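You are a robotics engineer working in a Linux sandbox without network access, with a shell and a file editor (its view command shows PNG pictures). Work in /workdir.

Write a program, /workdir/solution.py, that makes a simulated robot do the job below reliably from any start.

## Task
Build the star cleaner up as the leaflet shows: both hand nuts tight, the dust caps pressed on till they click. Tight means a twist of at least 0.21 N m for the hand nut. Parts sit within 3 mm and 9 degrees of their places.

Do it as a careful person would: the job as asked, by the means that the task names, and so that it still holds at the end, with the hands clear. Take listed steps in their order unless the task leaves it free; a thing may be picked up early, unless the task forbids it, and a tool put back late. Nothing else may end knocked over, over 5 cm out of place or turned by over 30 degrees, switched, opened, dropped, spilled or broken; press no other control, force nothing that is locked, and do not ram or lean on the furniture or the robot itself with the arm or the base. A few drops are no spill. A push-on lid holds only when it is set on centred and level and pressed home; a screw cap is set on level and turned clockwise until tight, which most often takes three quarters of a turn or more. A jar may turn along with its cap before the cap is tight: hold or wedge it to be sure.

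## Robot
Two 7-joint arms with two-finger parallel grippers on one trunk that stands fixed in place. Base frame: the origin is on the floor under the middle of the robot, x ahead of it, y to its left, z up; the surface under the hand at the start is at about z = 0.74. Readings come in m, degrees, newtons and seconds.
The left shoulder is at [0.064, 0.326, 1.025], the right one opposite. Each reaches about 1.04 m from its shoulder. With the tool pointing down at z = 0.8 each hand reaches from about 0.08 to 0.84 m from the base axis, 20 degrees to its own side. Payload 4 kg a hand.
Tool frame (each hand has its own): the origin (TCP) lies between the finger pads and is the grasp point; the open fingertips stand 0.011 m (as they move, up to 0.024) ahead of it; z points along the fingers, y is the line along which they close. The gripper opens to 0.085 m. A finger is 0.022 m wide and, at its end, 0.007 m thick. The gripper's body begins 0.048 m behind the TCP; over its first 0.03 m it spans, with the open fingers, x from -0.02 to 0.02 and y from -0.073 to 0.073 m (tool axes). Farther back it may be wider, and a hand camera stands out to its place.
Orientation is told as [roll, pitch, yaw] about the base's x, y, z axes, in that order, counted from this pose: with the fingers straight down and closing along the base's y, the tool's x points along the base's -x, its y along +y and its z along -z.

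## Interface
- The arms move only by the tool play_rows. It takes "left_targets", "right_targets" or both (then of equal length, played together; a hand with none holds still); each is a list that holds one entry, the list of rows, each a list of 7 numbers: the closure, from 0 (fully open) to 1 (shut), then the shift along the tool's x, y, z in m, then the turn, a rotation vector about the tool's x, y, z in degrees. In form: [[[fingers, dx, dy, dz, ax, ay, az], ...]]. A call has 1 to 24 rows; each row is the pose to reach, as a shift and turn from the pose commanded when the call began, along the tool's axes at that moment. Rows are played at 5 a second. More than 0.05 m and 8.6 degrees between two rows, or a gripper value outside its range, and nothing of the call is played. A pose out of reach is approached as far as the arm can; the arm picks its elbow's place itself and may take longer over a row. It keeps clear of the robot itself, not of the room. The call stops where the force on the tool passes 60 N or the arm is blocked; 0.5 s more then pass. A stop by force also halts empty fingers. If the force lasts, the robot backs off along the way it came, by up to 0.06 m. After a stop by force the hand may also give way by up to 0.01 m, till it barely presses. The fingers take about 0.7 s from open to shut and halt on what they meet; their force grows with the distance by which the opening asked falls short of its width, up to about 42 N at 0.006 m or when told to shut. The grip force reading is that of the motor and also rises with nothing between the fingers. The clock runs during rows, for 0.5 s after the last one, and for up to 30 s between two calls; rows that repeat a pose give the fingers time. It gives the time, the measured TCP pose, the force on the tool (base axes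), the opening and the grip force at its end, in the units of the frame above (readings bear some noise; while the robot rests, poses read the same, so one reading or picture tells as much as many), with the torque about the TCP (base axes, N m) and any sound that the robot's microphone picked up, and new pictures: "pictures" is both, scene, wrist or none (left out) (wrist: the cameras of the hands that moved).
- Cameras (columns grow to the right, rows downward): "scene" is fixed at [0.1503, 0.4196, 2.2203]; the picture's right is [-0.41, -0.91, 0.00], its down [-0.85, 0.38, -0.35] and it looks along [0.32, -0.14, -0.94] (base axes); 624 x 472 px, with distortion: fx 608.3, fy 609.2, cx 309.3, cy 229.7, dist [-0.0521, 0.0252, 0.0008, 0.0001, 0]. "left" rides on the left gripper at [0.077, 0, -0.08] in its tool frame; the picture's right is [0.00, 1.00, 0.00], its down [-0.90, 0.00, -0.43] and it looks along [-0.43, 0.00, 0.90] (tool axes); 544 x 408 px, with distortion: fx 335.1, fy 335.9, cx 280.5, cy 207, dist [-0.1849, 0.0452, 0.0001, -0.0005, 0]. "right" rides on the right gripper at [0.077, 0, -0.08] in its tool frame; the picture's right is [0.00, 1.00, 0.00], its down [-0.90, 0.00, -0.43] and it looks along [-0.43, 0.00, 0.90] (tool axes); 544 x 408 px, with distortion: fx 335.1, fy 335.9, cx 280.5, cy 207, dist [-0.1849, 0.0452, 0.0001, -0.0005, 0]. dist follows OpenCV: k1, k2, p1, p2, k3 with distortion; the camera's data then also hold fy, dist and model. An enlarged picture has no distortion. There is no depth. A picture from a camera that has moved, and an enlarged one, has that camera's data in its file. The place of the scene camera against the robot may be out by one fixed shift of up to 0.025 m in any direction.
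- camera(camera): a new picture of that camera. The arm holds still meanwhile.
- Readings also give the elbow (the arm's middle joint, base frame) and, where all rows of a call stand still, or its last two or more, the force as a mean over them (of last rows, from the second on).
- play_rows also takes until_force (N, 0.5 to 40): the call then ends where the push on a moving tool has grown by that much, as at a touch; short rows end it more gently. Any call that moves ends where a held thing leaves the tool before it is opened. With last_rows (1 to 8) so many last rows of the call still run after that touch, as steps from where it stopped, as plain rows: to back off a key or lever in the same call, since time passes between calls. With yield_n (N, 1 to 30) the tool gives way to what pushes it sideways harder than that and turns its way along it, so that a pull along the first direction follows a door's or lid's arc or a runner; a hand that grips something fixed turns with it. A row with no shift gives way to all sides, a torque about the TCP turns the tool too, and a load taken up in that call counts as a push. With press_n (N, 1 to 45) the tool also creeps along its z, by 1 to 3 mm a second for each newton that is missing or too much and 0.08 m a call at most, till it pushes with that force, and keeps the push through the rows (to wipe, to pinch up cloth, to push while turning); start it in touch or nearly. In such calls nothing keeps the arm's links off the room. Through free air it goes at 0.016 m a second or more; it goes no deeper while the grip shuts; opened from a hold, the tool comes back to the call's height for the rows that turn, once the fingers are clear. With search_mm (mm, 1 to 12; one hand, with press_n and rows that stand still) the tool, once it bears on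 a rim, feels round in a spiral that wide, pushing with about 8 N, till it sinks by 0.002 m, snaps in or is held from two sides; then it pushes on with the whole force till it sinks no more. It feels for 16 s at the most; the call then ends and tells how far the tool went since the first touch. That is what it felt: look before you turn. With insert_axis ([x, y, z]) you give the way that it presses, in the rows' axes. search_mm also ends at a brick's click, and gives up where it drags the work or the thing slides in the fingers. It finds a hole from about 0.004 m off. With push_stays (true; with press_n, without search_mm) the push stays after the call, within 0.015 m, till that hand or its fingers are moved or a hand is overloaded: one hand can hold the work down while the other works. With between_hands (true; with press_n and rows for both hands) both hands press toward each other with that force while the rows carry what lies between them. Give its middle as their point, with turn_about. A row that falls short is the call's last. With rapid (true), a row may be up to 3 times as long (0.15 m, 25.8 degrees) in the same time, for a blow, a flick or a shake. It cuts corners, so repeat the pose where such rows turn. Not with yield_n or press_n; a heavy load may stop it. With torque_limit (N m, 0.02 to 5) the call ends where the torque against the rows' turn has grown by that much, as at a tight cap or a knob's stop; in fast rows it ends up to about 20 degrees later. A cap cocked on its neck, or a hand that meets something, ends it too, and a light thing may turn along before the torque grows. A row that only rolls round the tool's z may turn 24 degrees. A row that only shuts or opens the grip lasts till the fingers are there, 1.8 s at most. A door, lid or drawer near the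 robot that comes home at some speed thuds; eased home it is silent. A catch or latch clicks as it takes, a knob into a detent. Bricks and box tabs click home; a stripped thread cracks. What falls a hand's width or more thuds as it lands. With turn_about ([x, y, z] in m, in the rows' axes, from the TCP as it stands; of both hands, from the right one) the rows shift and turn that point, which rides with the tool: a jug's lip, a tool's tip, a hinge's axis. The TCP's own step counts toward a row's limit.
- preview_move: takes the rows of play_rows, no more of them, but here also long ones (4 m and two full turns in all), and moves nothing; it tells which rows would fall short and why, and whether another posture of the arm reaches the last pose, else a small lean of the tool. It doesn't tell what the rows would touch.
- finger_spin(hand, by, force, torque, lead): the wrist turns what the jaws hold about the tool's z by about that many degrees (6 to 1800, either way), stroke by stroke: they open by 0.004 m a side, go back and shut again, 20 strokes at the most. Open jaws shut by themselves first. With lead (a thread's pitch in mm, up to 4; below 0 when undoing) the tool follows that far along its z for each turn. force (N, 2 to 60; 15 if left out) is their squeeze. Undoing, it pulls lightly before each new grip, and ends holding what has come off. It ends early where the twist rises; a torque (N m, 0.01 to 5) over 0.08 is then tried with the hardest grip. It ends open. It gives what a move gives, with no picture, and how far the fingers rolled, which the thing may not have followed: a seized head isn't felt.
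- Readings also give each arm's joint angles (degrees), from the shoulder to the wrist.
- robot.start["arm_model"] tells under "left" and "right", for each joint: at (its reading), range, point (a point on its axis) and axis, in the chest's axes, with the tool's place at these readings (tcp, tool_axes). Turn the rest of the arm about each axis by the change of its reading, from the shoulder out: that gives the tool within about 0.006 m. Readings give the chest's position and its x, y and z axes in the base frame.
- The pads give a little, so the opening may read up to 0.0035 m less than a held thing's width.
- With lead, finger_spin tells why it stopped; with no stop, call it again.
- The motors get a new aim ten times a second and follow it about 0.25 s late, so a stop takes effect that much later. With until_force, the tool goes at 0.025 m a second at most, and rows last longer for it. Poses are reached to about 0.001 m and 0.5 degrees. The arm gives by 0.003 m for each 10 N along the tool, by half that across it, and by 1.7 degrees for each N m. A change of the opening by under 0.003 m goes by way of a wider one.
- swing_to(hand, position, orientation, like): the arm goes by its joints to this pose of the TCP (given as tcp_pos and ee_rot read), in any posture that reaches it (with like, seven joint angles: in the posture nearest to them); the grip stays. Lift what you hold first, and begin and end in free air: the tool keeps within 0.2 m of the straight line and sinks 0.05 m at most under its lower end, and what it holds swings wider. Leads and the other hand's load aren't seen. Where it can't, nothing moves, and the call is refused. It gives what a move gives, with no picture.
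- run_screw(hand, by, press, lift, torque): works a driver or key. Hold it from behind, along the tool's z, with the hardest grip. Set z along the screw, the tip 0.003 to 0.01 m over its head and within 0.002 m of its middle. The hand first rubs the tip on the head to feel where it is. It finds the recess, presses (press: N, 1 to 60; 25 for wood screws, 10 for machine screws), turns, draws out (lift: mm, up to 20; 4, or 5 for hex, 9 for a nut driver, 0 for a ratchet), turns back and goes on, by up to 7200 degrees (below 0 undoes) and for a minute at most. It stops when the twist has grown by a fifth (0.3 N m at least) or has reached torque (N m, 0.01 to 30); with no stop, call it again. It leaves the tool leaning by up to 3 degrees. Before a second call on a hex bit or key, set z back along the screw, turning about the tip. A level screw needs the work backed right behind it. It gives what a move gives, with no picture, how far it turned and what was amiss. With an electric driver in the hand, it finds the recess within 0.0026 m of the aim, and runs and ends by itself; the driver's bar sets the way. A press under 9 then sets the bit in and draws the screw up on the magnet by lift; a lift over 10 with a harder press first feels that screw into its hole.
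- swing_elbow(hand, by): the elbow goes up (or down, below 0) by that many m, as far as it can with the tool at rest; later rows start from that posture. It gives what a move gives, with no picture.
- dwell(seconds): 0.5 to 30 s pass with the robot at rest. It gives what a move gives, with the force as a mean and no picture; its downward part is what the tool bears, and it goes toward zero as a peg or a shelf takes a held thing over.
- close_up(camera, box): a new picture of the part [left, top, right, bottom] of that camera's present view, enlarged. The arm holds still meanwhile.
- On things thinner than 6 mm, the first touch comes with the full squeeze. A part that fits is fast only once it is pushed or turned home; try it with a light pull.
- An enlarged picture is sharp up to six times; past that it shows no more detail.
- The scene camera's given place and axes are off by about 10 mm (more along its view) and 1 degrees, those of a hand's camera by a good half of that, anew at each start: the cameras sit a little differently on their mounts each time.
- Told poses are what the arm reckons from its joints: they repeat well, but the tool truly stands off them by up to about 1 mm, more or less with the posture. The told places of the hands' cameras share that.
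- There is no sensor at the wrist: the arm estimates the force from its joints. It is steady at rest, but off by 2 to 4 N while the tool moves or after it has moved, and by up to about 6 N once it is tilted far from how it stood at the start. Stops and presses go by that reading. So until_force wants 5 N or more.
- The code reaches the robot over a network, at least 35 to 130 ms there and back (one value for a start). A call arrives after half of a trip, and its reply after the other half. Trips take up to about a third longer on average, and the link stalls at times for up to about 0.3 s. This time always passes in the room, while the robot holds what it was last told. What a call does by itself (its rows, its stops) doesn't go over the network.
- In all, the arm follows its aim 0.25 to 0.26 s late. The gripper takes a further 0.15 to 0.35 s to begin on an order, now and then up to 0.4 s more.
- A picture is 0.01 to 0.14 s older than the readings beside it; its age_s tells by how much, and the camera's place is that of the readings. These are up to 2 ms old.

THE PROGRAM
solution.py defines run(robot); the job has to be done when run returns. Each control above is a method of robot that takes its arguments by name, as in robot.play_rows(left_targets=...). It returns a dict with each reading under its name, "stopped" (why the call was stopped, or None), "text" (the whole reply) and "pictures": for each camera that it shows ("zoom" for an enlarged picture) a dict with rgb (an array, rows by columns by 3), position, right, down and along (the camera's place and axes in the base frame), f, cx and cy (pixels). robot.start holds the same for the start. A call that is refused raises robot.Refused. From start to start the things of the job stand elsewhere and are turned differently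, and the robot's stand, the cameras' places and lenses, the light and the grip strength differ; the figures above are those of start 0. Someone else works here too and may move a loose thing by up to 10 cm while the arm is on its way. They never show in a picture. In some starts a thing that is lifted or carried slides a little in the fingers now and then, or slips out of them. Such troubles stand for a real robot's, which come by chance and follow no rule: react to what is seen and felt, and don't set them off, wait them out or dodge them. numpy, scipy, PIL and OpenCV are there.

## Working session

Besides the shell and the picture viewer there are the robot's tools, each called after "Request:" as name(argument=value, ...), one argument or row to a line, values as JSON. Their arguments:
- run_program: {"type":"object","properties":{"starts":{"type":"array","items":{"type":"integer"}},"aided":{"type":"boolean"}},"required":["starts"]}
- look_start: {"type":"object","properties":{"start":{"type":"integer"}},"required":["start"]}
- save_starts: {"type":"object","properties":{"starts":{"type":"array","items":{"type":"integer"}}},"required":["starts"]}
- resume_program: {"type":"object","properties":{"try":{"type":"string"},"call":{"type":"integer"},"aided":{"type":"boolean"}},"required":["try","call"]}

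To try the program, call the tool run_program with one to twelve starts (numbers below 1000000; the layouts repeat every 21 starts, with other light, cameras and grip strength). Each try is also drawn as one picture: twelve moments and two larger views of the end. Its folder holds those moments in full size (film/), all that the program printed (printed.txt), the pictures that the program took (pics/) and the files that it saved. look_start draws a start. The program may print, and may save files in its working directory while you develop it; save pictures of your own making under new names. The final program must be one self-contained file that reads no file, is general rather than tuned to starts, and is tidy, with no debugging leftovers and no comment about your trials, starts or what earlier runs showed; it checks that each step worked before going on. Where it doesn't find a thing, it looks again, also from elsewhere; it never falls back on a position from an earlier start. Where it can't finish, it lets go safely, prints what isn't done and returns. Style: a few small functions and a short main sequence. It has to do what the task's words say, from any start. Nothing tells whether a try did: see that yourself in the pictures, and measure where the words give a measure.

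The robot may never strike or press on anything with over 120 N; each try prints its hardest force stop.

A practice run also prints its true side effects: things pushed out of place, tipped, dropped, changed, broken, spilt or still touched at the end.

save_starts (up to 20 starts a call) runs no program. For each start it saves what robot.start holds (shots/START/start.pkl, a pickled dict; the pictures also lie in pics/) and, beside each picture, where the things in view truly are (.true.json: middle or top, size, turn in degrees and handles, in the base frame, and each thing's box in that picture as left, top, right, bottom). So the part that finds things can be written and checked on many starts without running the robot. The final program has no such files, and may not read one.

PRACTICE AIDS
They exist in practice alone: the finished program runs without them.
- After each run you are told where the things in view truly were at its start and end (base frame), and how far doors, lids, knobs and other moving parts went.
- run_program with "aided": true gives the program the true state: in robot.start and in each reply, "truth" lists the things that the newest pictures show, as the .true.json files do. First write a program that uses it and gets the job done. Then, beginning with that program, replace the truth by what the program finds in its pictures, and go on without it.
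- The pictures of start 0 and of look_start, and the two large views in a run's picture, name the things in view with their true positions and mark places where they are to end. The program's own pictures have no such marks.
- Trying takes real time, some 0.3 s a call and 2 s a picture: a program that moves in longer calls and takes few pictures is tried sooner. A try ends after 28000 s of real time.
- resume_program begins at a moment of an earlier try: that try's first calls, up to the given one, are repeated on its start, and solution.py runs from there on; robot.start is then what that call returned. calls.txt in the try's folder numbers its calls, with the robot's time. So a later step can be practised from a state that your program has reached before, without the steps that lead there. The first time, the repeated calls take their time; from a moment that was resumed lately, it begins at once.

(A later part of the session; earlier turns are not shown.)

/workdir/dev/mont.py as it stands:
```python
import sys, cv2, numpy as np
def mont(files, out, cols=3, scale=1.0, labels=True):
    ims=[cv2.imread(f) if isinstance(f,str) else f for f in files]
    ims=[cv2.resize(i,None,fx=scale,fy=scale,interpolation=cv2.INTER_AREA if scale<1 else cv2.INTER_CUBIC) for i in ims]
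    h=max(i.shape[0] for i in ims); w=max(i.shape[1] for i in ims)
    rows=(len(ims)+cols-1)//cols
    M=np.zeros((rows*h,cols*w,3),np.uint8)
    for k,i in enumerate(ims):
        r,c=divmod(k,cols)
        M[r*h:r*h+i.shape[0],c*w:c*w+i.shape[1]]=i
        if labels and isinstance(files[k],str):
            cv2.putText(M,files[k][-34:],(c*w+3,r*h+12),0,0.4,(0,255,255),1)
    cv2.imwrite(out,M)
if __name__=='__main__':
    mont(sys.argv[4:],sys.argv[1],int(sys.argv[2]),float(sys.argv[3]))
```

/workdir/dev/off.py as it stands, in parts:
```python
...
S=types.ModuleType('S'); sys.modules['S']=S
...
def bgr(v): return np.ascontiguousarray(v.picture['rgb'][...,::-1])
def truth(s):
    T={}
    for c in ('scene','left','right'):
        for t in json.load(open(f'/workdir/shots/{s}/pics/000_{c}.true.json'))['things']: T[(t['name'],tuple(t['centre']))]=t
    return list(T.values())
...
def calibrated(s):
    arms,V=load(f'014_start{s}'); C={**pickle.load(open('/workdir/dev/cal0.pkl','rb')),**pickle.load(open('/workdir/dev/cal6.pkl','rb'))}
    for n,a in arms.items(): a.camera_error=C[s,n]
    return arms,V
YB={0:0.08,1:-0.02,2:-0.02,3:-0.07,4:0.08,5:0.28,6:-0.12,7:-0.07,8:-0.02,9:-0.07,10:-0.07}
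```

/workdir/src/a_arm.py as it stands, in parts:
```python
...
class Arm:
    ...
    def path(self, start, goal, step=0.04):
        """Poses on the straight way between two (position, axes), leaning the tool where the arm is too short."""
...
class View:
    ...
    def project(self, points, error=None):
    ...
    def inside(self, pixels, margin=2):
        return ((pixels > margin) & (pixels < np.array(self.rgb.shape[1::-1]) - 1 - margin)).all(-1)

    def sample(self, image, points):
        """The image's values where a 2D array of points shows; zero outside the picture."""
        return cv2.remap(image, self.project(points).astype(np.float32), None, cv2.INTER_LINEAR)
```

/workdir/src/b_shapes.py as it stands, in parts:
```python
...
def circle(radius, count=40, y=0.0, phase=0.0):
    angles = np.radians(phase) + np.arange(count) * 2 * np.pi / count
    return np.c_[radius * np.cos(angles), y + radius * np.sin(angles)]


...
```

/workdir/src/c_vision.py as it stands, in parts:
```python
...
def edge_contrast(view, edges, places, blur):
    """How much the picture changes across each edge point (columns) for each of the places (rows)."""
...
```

View /workdir/dev/m1.png

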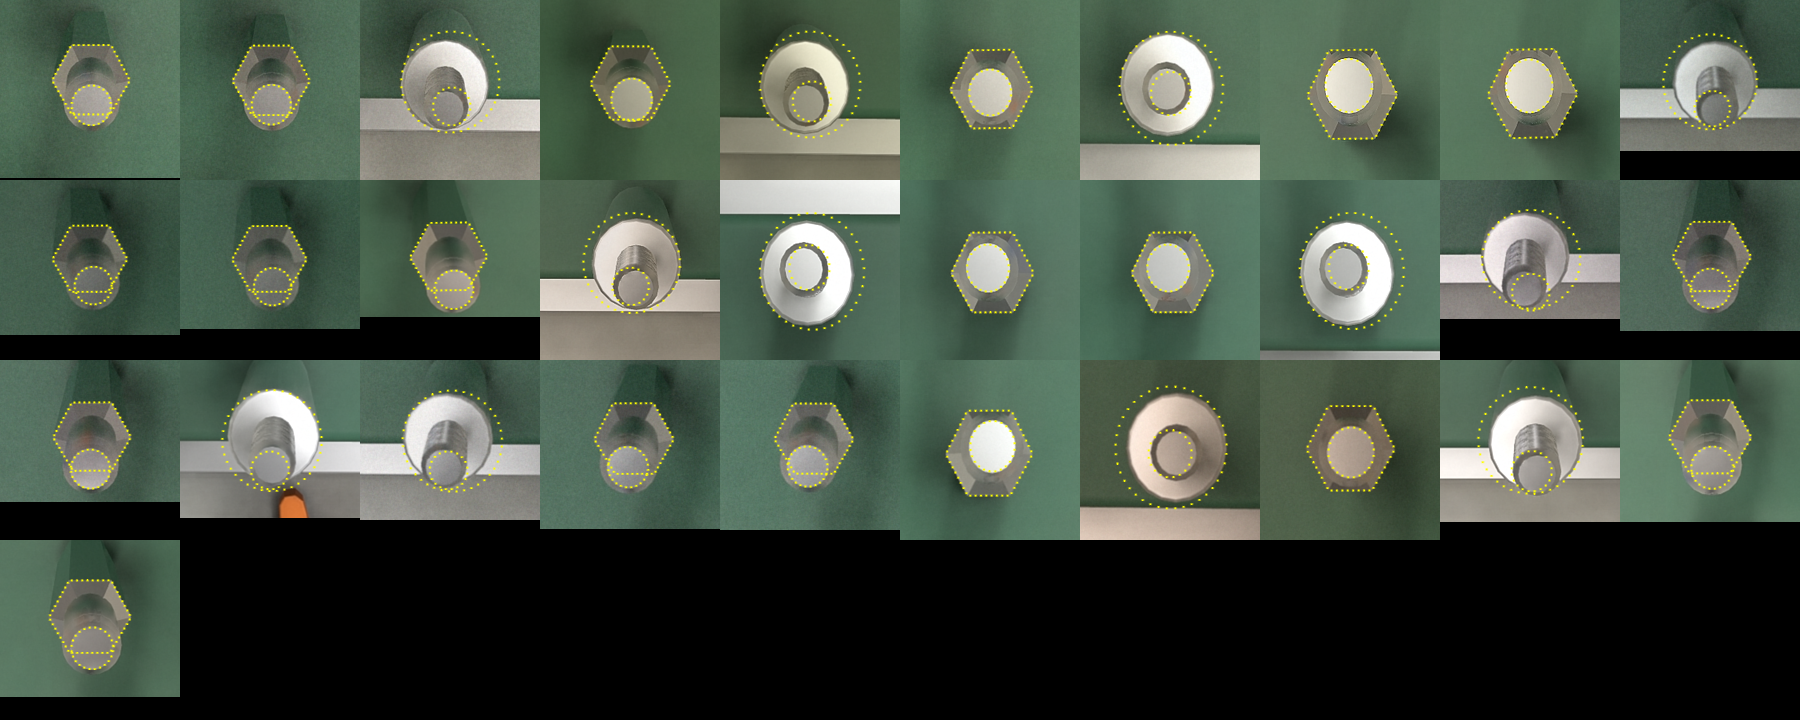

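```bash
cd /workdir; cat > dev/t8.py <<'EOF'
import sys,time; sys.path.insert(0,'dev')
from off import *
D=[]
for s,n in ((0,'left'),(3,'right'),(5,'left'),(6,'right'),(7,'right'),(10,'right'),(8,'right'),(2,'right')):
    arms,V=calibrated(s); a=arms[n]
    Z=[v for v in V if v.arm is a and v.rec['box']]; Z.append(V[V.index(Z[-1])+1])
    E=np.vstack([S.SHAFT_EDGES+[0,y,0,0,0,0,0] for y in (-0.033,0.033)])
    b,q=S.fit(Z,E,np.array([0.675,YB[s],0.74,0]),np.diag([0.004,0.004,0.003,0]),4); print(s,b,q)
    for y in (-0.1,-0.033,0.033,0.1):
        for v in Z:
            g=b+[0,y,0,0]
            if v.inside(v.project(g[:3]+[0,0,0.15]),25) and v.inside(v.project(g[:3]+[0,0,0.12]),25): D.append((abs(y),v,g))
def scan(y,rs,zs):
    M=np.array([[np.mean([np.sqrt(S.edge_contrast(v,S.rim(S.circle(r,32),z),g[None],0.0001)).mean() for yy,v,g in D if yy==y]) for r in rs] for z in zs])
    print('r  ',np.round(rs*1e3,1))
    for z,m in zip(zs,M): print(round(z*1e3,1),(m*1000).astype(int))
scan(0.1,np.arange(0.0076,0.0098,0.0002),np.arange(0.124,0.1281,0.001))
scan(0.1,np.arange(0.0024,0.0044,0.0002),np.arange(0.148,0.1541,0.001))
scan(0.033,np.arange(0.003,0.0054,0.0002),np.arange(0.147,0.1521,0.001))
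EOF
python3 dev/t8.py
cat > dev/t9.py <<'EOF'
import sys,time; sys.path.insert(0,'dev')
from off import *
for s in range(11):
    for t in truth(s):
        if 'leaf' in t['name']: print(s,t)
ims=[]
for s in range(11):
    arms,V=calibrated(s)
    v=min([v for v in V if v.tool[0][2]>1 and v.tool[0][0]>0.6],key=lambda v:abs(v.tool[0][1]-YB[s]))
    X,Y=np.meshgrid(np.arange(1.05,0.7,-0.001),np.arange(0.3,-0.3,-0.001)+YB[s],indexing='ij')
    im=v.sample(bgr(v),np.stack([X,Y,0*X+0.741],-1)); 
    for x in (0.8,0.85): cv2.line(im,(0,int((1.05-x)*1000)),(20,int((1.05-x)*1000)),(0,255,255))
    ims.append(im)
mont(ims,'dev/m1.png',3,1)
EOF
python3 dev/t9.py
```

```text
0 [0.6743 0.0799 0.7399 0.    ] 0.7959183673469388
3 [ 0.6752 -0.0708  0.7397  0.    ] 0.7041800643086816
5 [0.674  0.2797 0.7422 0.    ] 0.9795918367346939
6 [ 0.6732 -0.1196  0.74    0.    ] 0.8
7 [ 0.6745 -0.0697  0.7401  0.    ] 0.7724137931034483
10 [ 0.6736 -0.0709  0.7397  0.    ] 0.7379310344827587
8 [ 0.6749 -0.0202  0.7419  0.    ] 0.910958904109589
2 [ 0.6743 -0.0187  0.7404  0.    ] 0.9340277777777778
r   [7.6 7.8 8.  8.2 8.4 8.6 8.8 9.  9.2 9.4 9.6]
124.0 [138 183 235 285 327 360 363 332 279 217 156]
125.0 [137 188 252 313 363 398 398 359 294 222 166]
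126.0 [127 178 252 322 371 400 403 363 291 215 165]
127.0 [124 167 238 301 344 368 370 332 263 194 155]
128.0 [121 167 221 271 311 332 327 281 218 167 136]
r   [2.4 2.6 2.8 3.  3.2 3.4 3.6 3.8 4.  4.2 4.4]
148.0 [125 145 158 152 158 165 173 199 225 213 168]
149.0 [139 170 185 184 184 187 194 223 243 223 163]
150.0 [180 230 263 261 250 232 225 261 266 208 140]
151.0 [205 261 320 346 310 259 267 309 285 200 121]
152.0 [166 216 296 329 276 237 268 298 270 207 138]
153.0 [102 149 205 224 201 184 205 235 223 181 139]
154.0 [ 95 130 167 181 148 144 171 183 165 129 102]
r   [3.  3.2 3.4 3.6 3.8 4.  4.2 4.4 4.6 4.8 5.  5.2]
147.0 [156 200 257 292 273 221 192 167 154 183 228 228]
148.0 [161 216 305 364 326 249 207 178 180 222 234 197]
149.0 [166 219 340 412 353 240 207 198 214 233 212 162]
150.0 [167 227 341 392 316 225 198 207 213 208 176 136]
151.0 [174 231 302 313 257 210 197 183 183 176 156 133]
152.0 [163 200 234 233 208 189 182 163 156 153 139 123]
```

View /workdir/dev/m1.png

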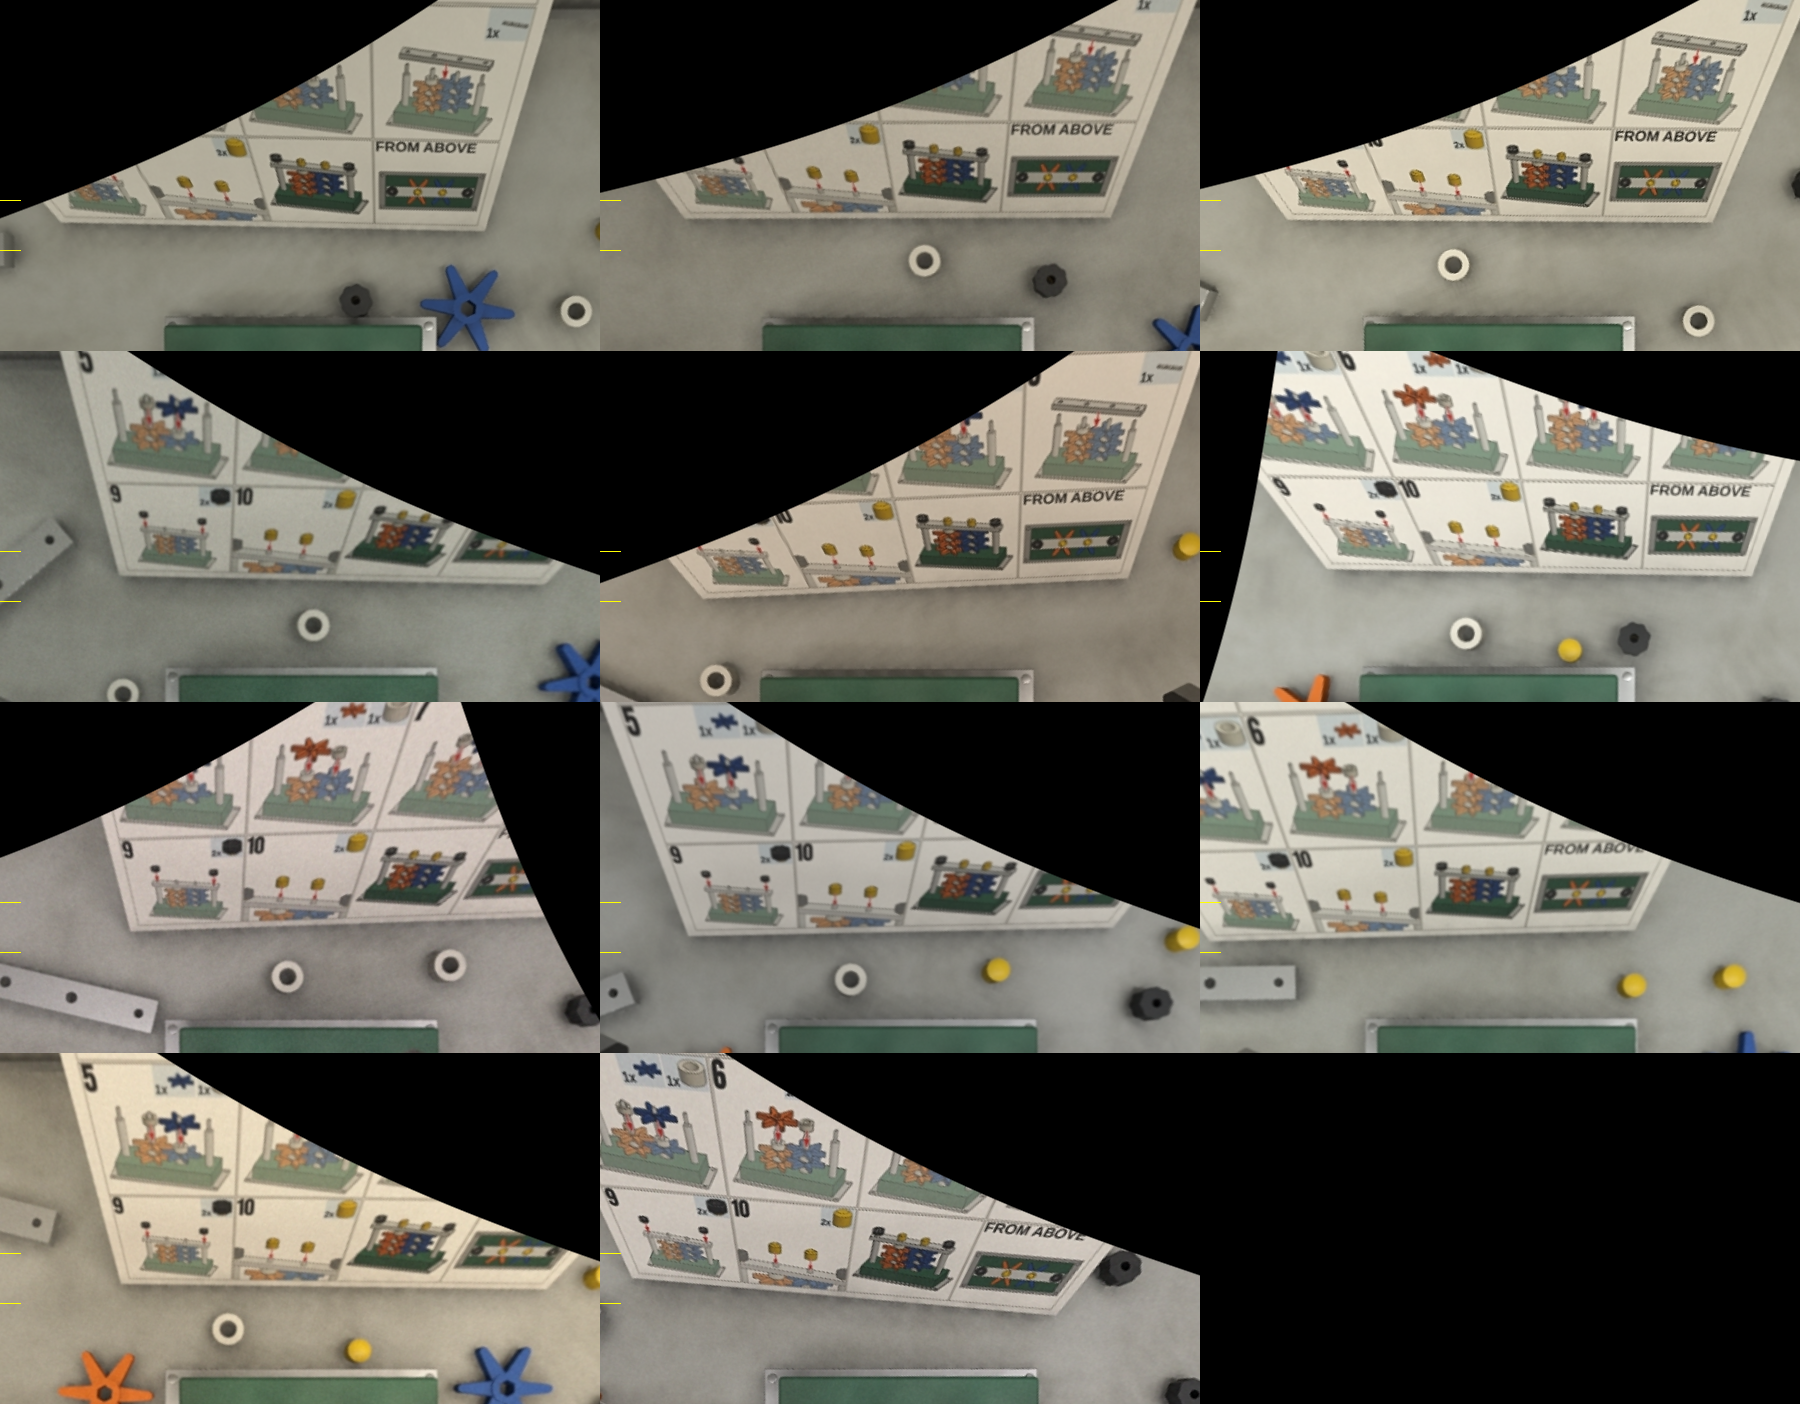

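```bash
cd /workdir; cat src/a_arm.py
```

```text
"""Build the star cleaner: wheels and spacers on the shafts, bridge bar, hand nuts, dust caps.

Lengths are in m and angles in degrees.  A place is (x, y, z of the foot, yaw) in the base frame.
"""
from dataclasses import dataclass

import cv2
import numpy as np
from scipy.ndimage import maximum_filter
from scipy.optimize import least_squares
from scipy.spatial.transform import Rotation

TABLE = 0.740
UP = np.array([0.0, 0.0, 1.0])
TOOL_DOWN = np.diag([-1.0, 1.0, -1.0])
HAND_LENGTH = 0.31          # from the wrist's centre to the TCP
ARM_REACH = 0.730           # from the shoulder to the wrist's centre, with the elbow still a little bent
FULL_WIDTH = 0.0855


class Unfinished(Exception):
    """A step could not be done."""


def turn(yaw):
    return Rotation.from_euler("z", yaw, degrees=True).as_matrix()


def tool_axes(angles):
    return Rotation.from_euler("xyz", angles, degrees=True).as_matrix() @ TOOL_DOWN


def tool_angles(axes):
    return Rotation.from_matrix(axes @ TOOL_DOWN).as_euler("xyz", degrees=True)


def rotation_vector(matrix):
    return Rotation.from_matrix(matrix).as_rotvec(degrees=True)


def wrap(angle, period=360):
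    return (angle + period / 2) % period - period / 2


def fingertip(width):
    """How far the fingertips stand ahead of the TCP at this opening."""
    return np.sqrt(0.05715 ** 2 - (width / 2 - 0.0052) ** 2) - 0.0323


def hand_balls(width):
    """The hand as balls (x, y, z, radius) in the tool frame."""
    half, tip = width / 2, fingertip(width)
    finger = [(x, half + 0.004, tip - 0.004, 0.004) for x in (-0.007, 0.007)] + [
        (0, half + 0.003, tip - 0.022, 0.012), (0, half + 0.016, tip - 0.052, 0.016),
        (0, 0.052, -0.068, 0.018), (0, 0.025, -0.068, 0.02), (0.05, 0.028, -0.15, 0.028)]
    body = [(0, 0, -0.068, 0.02), (0.077, 0, -0.088, 0.02), (0.05, 0, -0.11, 0.022), (-0.04, 0, -0.095, 0.02),
            (0, 0, -0.112, 0.04)] + [(0, 0, z, 0.047) for z in (-0.16, -0.21, -0.26, -0.31)]
    return np.array(finger + [(x, -y, z, r) for x, y, z, r in finger] + body)


class Arm:
    """One arm.  It keeps track of the commanded pose, which the rows of a call refer to."""

    def __init__(self, robot, name, side):
        self.robot, self.name, self.side = robot, name, side
        self.shoulder = np.array([0.06, 0.33 * side, 1.025])
        self.home = np.array([0.36, 0.40 * side, 1.08])
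        self.camera_error = np.zeros(6)
        self.width = FULL_WIDTH
        self.reply = robot.start
        self.position, self.axes = self.measured()

    def reading(self, name):
        return self.reply[f"{self.name}_{name}"]

    def measured(self):
        return np.array(self.reading("tcp_pos")), tool_axes(self.reading("ee_rot"))

    def call(self, control, **arguments):
        """Use a control after which the commanded pose is only known from the readings."""
        self.reply = getattr(self.robot, control)(**arguments)
        self.position, self.axes = self.measured()
        return self.reply["text"]

    def easy_yaw(self, position):
        """The yaw at which the last joint is in the middle of its range."""
        return 180 + np.degrees(np.arctan2(position[1] - self.shoulder[1], position[0] - self.shoulder[0]))

    def shortfall(self, position, axes):
        """The turn (a rotation vector) by which the tool has to lean for the arm to reach this pose."""
        back, inward = -axes[:, 2], self.shoulder - position
        span = np.linalg.norm(inward)
        allowed = np.arccos(np.clip((HAND_LENGTH ** 2 + span ** 2 - ARM_REACH ** 2) / (2 * HAND_LENGTH * span), -1, 1))
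        axis = np.cross(back, inward)
        return axis / np.linalg.norm(axis) * np.degrees(max(0, np.arccos(back @ inward / span) - allowed))

    def reaches(self, position, axes, slack=0.0):
        return np.linalg.norm(self.shortfall(position, axes)) <= slack

    def path(self, start, goal, step=0.04):
        """Poses on the straight way between two (position, axes), leaning the tool where the arm is too short."""
        ends = []
        for position, axes in (start, goal):
            roll, pitch, yaw = tool_angles(axes)
            ends.append(np.r_[position, roll, pitch, self.easy_yaw(position) + wrap(yaw - self.easy_yaw(position))])
        way = ends[1] - ends[0]
        count = int(max(np.linalg.norm(way[:3]) / step, np.linalg.norm(way[3:]) / 7.5)) + 1
        while True:
            poses = []
            for pose in np.linspace(*ends, count + 1):
                axes = tool_axes(pose[3:])
                lean = Rotation.from_rotvec(self.shortfall(pose[:3], axes), degrees=True)
                poses.append((pose[:3], lean.as_matrix() @ axes))
            if all(np.linalg.norm(rotation_vector(a[1].T @ b[1])) < 7.6 for a, b in zip(poses, poses[1:])):
                return poses[1:]
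            count += 1

    def play(self, poses, **options):
        """Play the poses; returns whether the last one was reached."""
        for first in range(0, len(poses), 20):
            batch = poses[first:first + 20]
            rows = [[1 - self.width / FULL_WIDTH, *(self.axes.T @ (position - self.position)),
                     *rotation_vector(self.axes.T @ axes)] for position, axes in batch]
            self.reply = self.robot.play_rows(**{f"{self.name}_targets": [np.array(rows).tolist()]}, **options)
            (position, axes), (told_position, told_axes) = batch[-1], self.measured()
            miss, twist = told_position - position, rotation_vector(told_axes @ axes.T)
            arrived = not self.reply["stopped"] and np.linalg.norm(miss) < 0.004 and np.linalg.norm(twist) < 2
            trust = min(0.25 + 2 * np.linalg.norm(position - self.position), 0.8) if arrived else 1
            self.position = position + trust * miss
            twist *= 0.3 if np.linalg.norm(twist) < 1 else 1
            self.axes = Rotation.from_rotvec(twist, degrees=True).as_matrix() @ axes
            if not arrived:
                return False
        return True

    def move(self, position, axes=None, step=0.04, **options):
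        poses = self.path((self.position, self.axes), (position, self.axes if axes is None else axes), step)
        return self.play(poses + poses[-1:], **options)

    def grip(self, width):
        self.width = width
        self.play([(self.position, self.axes)] * 2)

    def unfold(self):
        """Swing home in the elbow-up posture from which every later pose is reached without meeting a joint's end."""
        heading = self.easy_yaw(self.home) - 180
        self.call("swing_to", hand=self.name, position=self.home.tolist(), orientation=[0, 0, wrap(180 + heading)],
                  like=[-self.side * heading, 10, 0, 90, 0, 80, 0])

    def look(self, box=None):
        reply = self.robot.close_up(camera=self.name, box=box) if box else self.robot.camera(camera=self.name)
        return View(self, reply["pictures"]["zoom" if box else self.name])


class View:
    """A picture of a hand's camera, and the way from points in the room to its pixels."""

    def __init__(self, arm, picture):
        self.arm, self.picture = arm, picture
        self.rgb = picture["rgb"].astype(np.float32) + 4
        self.tool = arm.measured()
        self.width = arm.reading("opening")

    def camera(self, error=None):
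        error = self.arm.camera_error if error is None else error
        axes = Rotation.from_matrix([self.picture[key] for key in ("right", "down", "along")]).as_matrix()
        return self.picture["position"] + error[:3] @ axes, Rotation.from_rotvec(-error[3:]).as_matrix() @ axes

    def project(self, points, error=None):
        origin, axes = self.camera(error)
        local = (points - origin) @ axes.T
        x, y = (np.clip(local[..., k] / np.maximum(local[..., 2], 1e-3), -1.5, 1.5) for k in (0, 1))
        k1, k2, p1, p2, k3 = self.picture.get("dist", np.zeros(5))
        r = x * x + y * y
        gain = 1 + r * (k1 + r * (k2 + r * k3))
        fx, fy = self.picture["f"], self.picture.get("fy", self.picture["f"])
        return np.stack([self.picture["cx"] - 0.5 + fx * (x * gain + 2 * p1 * x * y + p2 * (r + 2 * x * x)),
                         self.picture["cy"] - 0.5 + fy * (y * gain + 2 * p2 * x * y + p1 * (r + 2 * y * y))], -1)

    def inside(self, pixels, margin=2):
        return ((pixels > margin) & (pixels < np.array(self.rgb.shape[1::-1]) - 1 - margin)).all(-1)

    def sample(self, image, points):
        """The image's values where a 2D array of points shows; zero outside the picture."""
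        return cv2.remap(image, self.project(points).astype(np.float32), None, cv2.INTER_LINEAR)
```

```bash
cd /workdir; cat src/b_shapes.py src/c_vision.py
```

```text
def rim(corners, z, lower=False, closed=True, spacing=0.002):
    """Edge points of an outline: rows of place (3), direction (3), and whether its wall has to face the camera."""
    corners = np.c_[corners, np.broadcast_to(z, len(corners))]
    rows = []
    for a, b in zip(corners, np.roll(corners, -1, 0) if closed else corners[1:]):
        length = np.linalg.norm(b - a)
        count = max(1, round(length / spacing))
        rows += [[*(a + (b - a) * (k + 0.5) / count), *((b - a) / length), lower] for k in range(count)]
    return np.array(rows)


def circle(radius, count=40, y=0.0, phase=0.0):
    angles = np.radians(phase) + np.arange(count) * 2 * np.pi / count
    return np.c_[radius * np.cos(angles), y + radius * np.sin(angles)]


def rectangle(half_x, half_y):
    return np.array([(1, 1), (-1, 1), (-1, -1), (1, -1)]) * [half_x, half_y]


def prism(corners, foot, top, **options):
    return np.vstack([rim(corners, top, **options), rim(corners, foot, lower=True, **options)])


def wheel_edges():
    arm = np.array([(15, -7.1), (43, -4.1), (46, -1.7), (46, 1.7), (43, 4.1), (15, 7.1)]) / 1000
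    arms = [prism(arm @ turn(yaw)[:2, :2].T, 0.002, 0.012, closed=False, spacing=0.004) for yaw in range(0, 360, 60)]
    return np.vstack(arms + [rim(circle(0.00843, 6, phase=30), 0.014, spacing=0.001)])


def nut_edges():
    lobes = 0.0152 + 0.0008 * np.cos(np.arange(48) * np.pi / 3)
    return np.vstack([prism(circle(lobes, 48), 0.006, 0.019), rim(circle(0.0045, 32), 0.019)])


def bar_edges():
    holes = [rim(circle(radius, 20, y)[:, ::-1], 0.012)
             for radius, y in ((0.0045, -POST), (0.0055, -SHAFT), (0.0055, SHAFT), (0.0045, POST))]
    return np.vstack(holes + [prism(rectangle(0.116, 0.016), 0, 0.012, spacing=0.005)])


@dataclass(eq=False)
class Kind:
    """A kind of part.  Its yaw points along a wheel's arm, a nut's lobe or the bar."""
    name: str
    edges: np.ndarray
    height: float
    radius: float           # of its outline round its middle (the bar: round its centre line)
    width: float            # the opening at which the fingers hold it
    period: float = 0       # the turn after which it looks the same; 0 if it is round
    grip_yaw: float = 0     # the tool's yaw against its own in a good grip
    half_length: float = 0


SHAFT, POST = 0.033, 0.100      # the uprights stand this far to either side of the base's middle
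DECK, SHOULDER, PIN_TOP = TABLE + 0.040, TABLE + 0.126, TABLE + 0.152
ORANGE = Kind("orange star wheel", wheel_edges(), 0.014, 0.046, 0.0584, 60)
BLUE = Kind("blue star wheel", wheel_edges(), 0.014, 0.046, 0.0584, 60)
RING = Kind("spacer ring", np.vstack([prism(circle(0.015), 0, 0.014), rim(circle(0.0085), 0.014)]), 0.014, 0.015, 0.030)
BAR = Kind("bridge bar", bar_edges(), 0.012, 0.018, 0.032, 180, half_length=0.104)
NUT = Kind("hand nut", nut_edges(), 0.019, 0.016, 0.0293, 45, 22.5)
CAP = Kind("dust cap", prism(circle(0.011), 0, 0.018), 0.018, 0.011, 0.0216)
POST_EDGES = np.vstack([rim(circle(0.010), SHOULDER - TABLE), rim(circle(0.0033, 20), 0.1515)])
SHAFT_EDGES = np.vstack([rim(circle(0.0081, 6), 0.122, spacing=0.001), rim(circle(0.0035, 24), 0.1495)])
BASE_EDGES = np.vstack([prism(rectangle(0.05, 0.12), 0.004, 0.038, spacing=0.006)] + [
    edges + [0, y, 0, 0, 0, 0, 0] for edges, y in zip((POST_EDGES, SHAFT_EDGES, SHAFT_EDGES, POST_EDGES), (POST, SHAFT, -SHAFT, -POST))])


def placed(points, places):
    """The points (n, 3) of a thing for each of its places (k, 4)."""
    places = np.atleast_2d(places)
    cos, sin = np.cos(np.radians(places[:, 3:])), np.sin(np.radians(places[:, 3:]))
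    x, y, z = points.T
    return np.stack([cos * x - sin * y, sin * x + cos * y, z + 0 * cos], -1) + places[:, None, :3]


def edge_contrast(view, edges, places, blur):
    """How much the picture changes across each edge point (columns) for each of the places (rows)."""
    middle = np.mean(places, 0)
    points, ahead = placed(edges[:, :3], middle)[0], placed(edges[:, :3] + 1e-4 * edges[:, 3:6], middle)[0]
    sight = view.camera()[0] - points
    pixels = view.project(points)
    shown = ((edges[:, 6] == 0) | (np.cross(sight, ahead - points)[:, 2] > 0)) & view.inside(pixels)
    if not shown.any():
        return np.zeros((len(places), 1))
    along = (view.project(ahead) - pixels)[shown]
    along = (along / np.linalg.norm(along, axis=1, keepdims=True)).astype(np.float32)
    sigma = max(0.8, blur * view.picture["f"] / np.linalg.norm(sight, axis=1).mean())
    image = cv2.GaussianBlur(np.log(view.rgb), (0, 0), sigma) * sigma / 8
    slope = np.dstack([cv2.Sobel(image, -1, 1, 0), cv2.Sobel(image, -1, 0, 1)])
    slope = view.sample(slope, placed(edges[shown, :3], places))
    across = slope[..., :3] * along[:, 1:] - slope[..., 3:] * along[:, :1]
    lengthwise = slope[..., :3] * along[:, :1] + slope[..., 3:] * along[:, 1:]
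    return np.maximum(np.linalg.norm(across, axis=-1) - np.linalg.norm(lengthwise, axis=-1), 0)


def fit(views, edges, place, spans, rounds=3):
    """Shift a thing along the spans (rows of x, y, z, yaw) till its edges lie on those of the pictures.

    Returns the place and the share of the edge points that have an edge of a picture under them.
    """
    spans = np.array([span for span in spans if np.any(span)], float)
    steps = np.stack(np.meshgrid(*[np.linspace(-1, 1, 9)] * len(spans)), -1).reshape(-1, len(spans))
    for _ in range(rounds):
        places = place + steps @ spans
        blur = np.abs(spans[:, :3]).max() / 7
        contrast = np.hstack([edge_contrast(view, edges, places, blur) for view in views])
        best = np.sqrt(contrast).mean(1).argmax()
        place, spans = places[best], spans / 3
    return place, (contrast[best] > 0.025).mean()


def fit_part(view, kind, place, span=0.006):
    twist = np.degrees(span / (kind.radius + kind.half_length)) if kind.period else 0
    return fit([view], kind.edges, place, np.diag([span, span, 0, min(twist, kind.period / 2)]))


GRID_STEP = 0.0015
GRID = np.stack(np.meshgrid(np.arange(0.24, 1.0, GRID_STEP), np.arange(-1, 1, GRID_STEP), TABLE + 0.015, indexing="ij"), -1)[:, :, 0]


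def top_view(view):
    """The table as seen from straight above: its brightness, and a mask for each colour of the parts."""
    rgb = view.sample(view.rgb, GRID)
    seen = rgb.min(-1) >= 4
    light = np.log(np.maximum(rgb, 4))
    tint = light[..., ::2] - light[..., 1:2]
    grey = seen & (np.linalg.norm(tint, axis=-1) < 0.3)
    tint -= np.median(tint[grey], 0)
    hue, vivid = np.degrees(np.arctan2(tint[..., 1], tint[..., 0])), seen & (np.linalg.norm(tint, axis=-1) > 0.33)
    masks = {name: vivid & (np.abs(wrap(hue - middle)) < half)
             for name, middle, half in ((ORANGE, -48, 20), (CAP, -85, 15), (BLUE, 122, 30), ("green", -150, 30))}
    brightness = np.where(seen, light.mean(-1) - np.median(light[grey]), 0)
    masks[NUT] = ~vivid & (brightness < -0.45)
    return brightness, masks


def disc(inner, outer, window):
    half = round(window / GRID_STEP)
    radius = np.hypot(*np.mgrid[-half:half + 1, -half:half + 1]) * GRID_STEP
    return ((radius >= inner) & (radius <= outer)).astype(np.float32)


def likeness(image, pattern):
    """For each spot, how much the image around it looks like the pattern.  The added grain keeps plain areas low."""
    grain = np.indices(image.shape).sum(0) % 2 * 0.05
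    score = cv2.matchTemplate((image + grain).astype(np.float32), pattern, cv2.TM_CCOEFF_NORMED)
    return np.pad(score, [(size // 2, size // 2) for size in pattern.shape])


def peaks(score, least):
    """The spots, as x + iy, where the score peaks."""
    return GRID[(score == maximum_filter(score, 15)) & (score > least)] @ [1, 1j, 0]


def guesses(view):
    """Kinds and rough places of what looks like a part on the table."""
    brightness, masks = top_view(view)
    for kind in (ORANGE, BLUE):
        points = GRID[masks[kind]] @ [1, 1j, 0]
        for middle in peaks(likeness(masks[kind], disc(0, 0.03, 0.045)), 0.4):
            for _ in range(3):
                near = points[np.abs(points - middle) < 0.05]
                middle = near.mean()
            arms = np.sum((near - middle) ** 6 / (np.abs(near - middle) ** 5 + 1e-15))
            yield kind, middle, np.angle(arms, deg=True) / 6
    for kind, image, inner, least in ((CAP, masks[CAP], 0, 0.6), (NUT, masks[NUT], 0, 0.62), (RING, brightness, 0.0085, 0.45)):
        for middle in peaks(likeness(image, disc(inner, kind.radius + 0.001, kind.radius + 0.005)), least):
            yield kind, middle, 0
    holes = peaks(likeness(-brightness, disc(0, 0.005, 0.011)), 0.55)
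    for a, b in zip(*np.nonzero(np.triu(np.abs(np.abs(holes[:, None] - holes) - 2 * SHAFT) < 0.005))):
        middle, way = (holes[a] + holes[b]) / 2, (holes[b] - holes[a]) / np.abs(holes[b] - holes[a])
        if any(np.abs(holes - middle - end * way).min() < 0.006 for end in (-POST, POST)):
            yield BAR, middle, np.angle(way, deg=True)


@dataclass(eq=False)
class Part:
    kind: Kind
    place: np.ndarray
    quality: float = 1.0

    def distance(self, points):
        """How far the points are from it."""
        x, y, z = np.moveaxis((points - self.place[:3]) @ turn(self.place[3]), -1, 0)
        return np.maximum(np.hypot(np.maximum(np.abs(x) - self.kind.half_length, 0), y) - self.kind.radius, z - self.kind.height)

    def overlaps(self, other):
        return min(self.distance(other.place[:3]), other.distance(self.place[:3])) <= 0


def find_parts(view):
    found = [Part(kind, *fit_part(view, kind, np.array([middle.real, middle.imag, TABLE, yaw]), 0.007))
             for kind, middle, yaw in guesses(view)]
    kept = []
    for part in sorted(found, key=lambda part: -part.quality):
        whole = view.inside(view.project(placed(part.kind.edges[:, :3], part.place)[0])).mean() > 0.9
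        if part.quality > 0.76 and whole and not any(part.overlaps(other) for other in kept):
            kept.append(part)
    return kept


def find_base(view):
    """The base's place and how well it fits, or None."""
    pattern = np.pad(np.ones((round(0.11 / GRID_STEP) | 1, round(0.25 / GRID_STEP) | 1), np.float32), 10)
    score = likeness(top_view(view)[1]["green"], pattern)
    if score.max() < 0.4:
        return None
    middle = GRID.reshape(-1, 3)[score.argmax()]
    middle += (view.camera()[0] - middle) * (DECK - 0.01 - middle[2]) / (view.camera()[0] - middle)[2]
    return fit([view], BASE_EDGES, np.r_[middle[:2], TABLE, 0], np.diag([0.024, 0.024, 0, 10]), 4)


def calibrate(arm, views):
    """Work out how the hand's camera sits on its mount from where the same parts show in different views.

    Returns whether enough sightings agree.
    """
    for _ in range(2):
        tops, sightings = [], []
        for view in views:
            for part in find_parts(view):
                top = part.place[:3] + part.kind.height * UP
                index = next((k for k, other in enumerate(tops) if np.linalg.norm(other - top) < 0.025), len(tops))
                tops += [top] * (index == len(tops))
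                sightings.append((view, index, view.project(top)))
        if len(sightings) - len(tops) < 5:
            return False
        tops = np.array(tops)

        def misses(values):
            tops[:, :2] = values[6:].reshape(-1, 2)
            pixels = [view.project(tops[index], values[:6]) - pixel for view, index, pixel in sightings]
            return np.r_[np.ravel(pixels), values[:6] * 20]

        start = np.r_[arm.camera_error, tops[:, :2].ravel()]
        result = least_squares(misses, start, loss="soft_l1", f_scale=0.4, x_scale=1e-3)
        arm.camera_error = result.x[:6]
    calibrate.info = (len(sightings), len(tops), np.percentile(np.abs(result.fun), [50, 80, 100]))
    return np.percentile(np.abs(result.fun), 80) < 1
```

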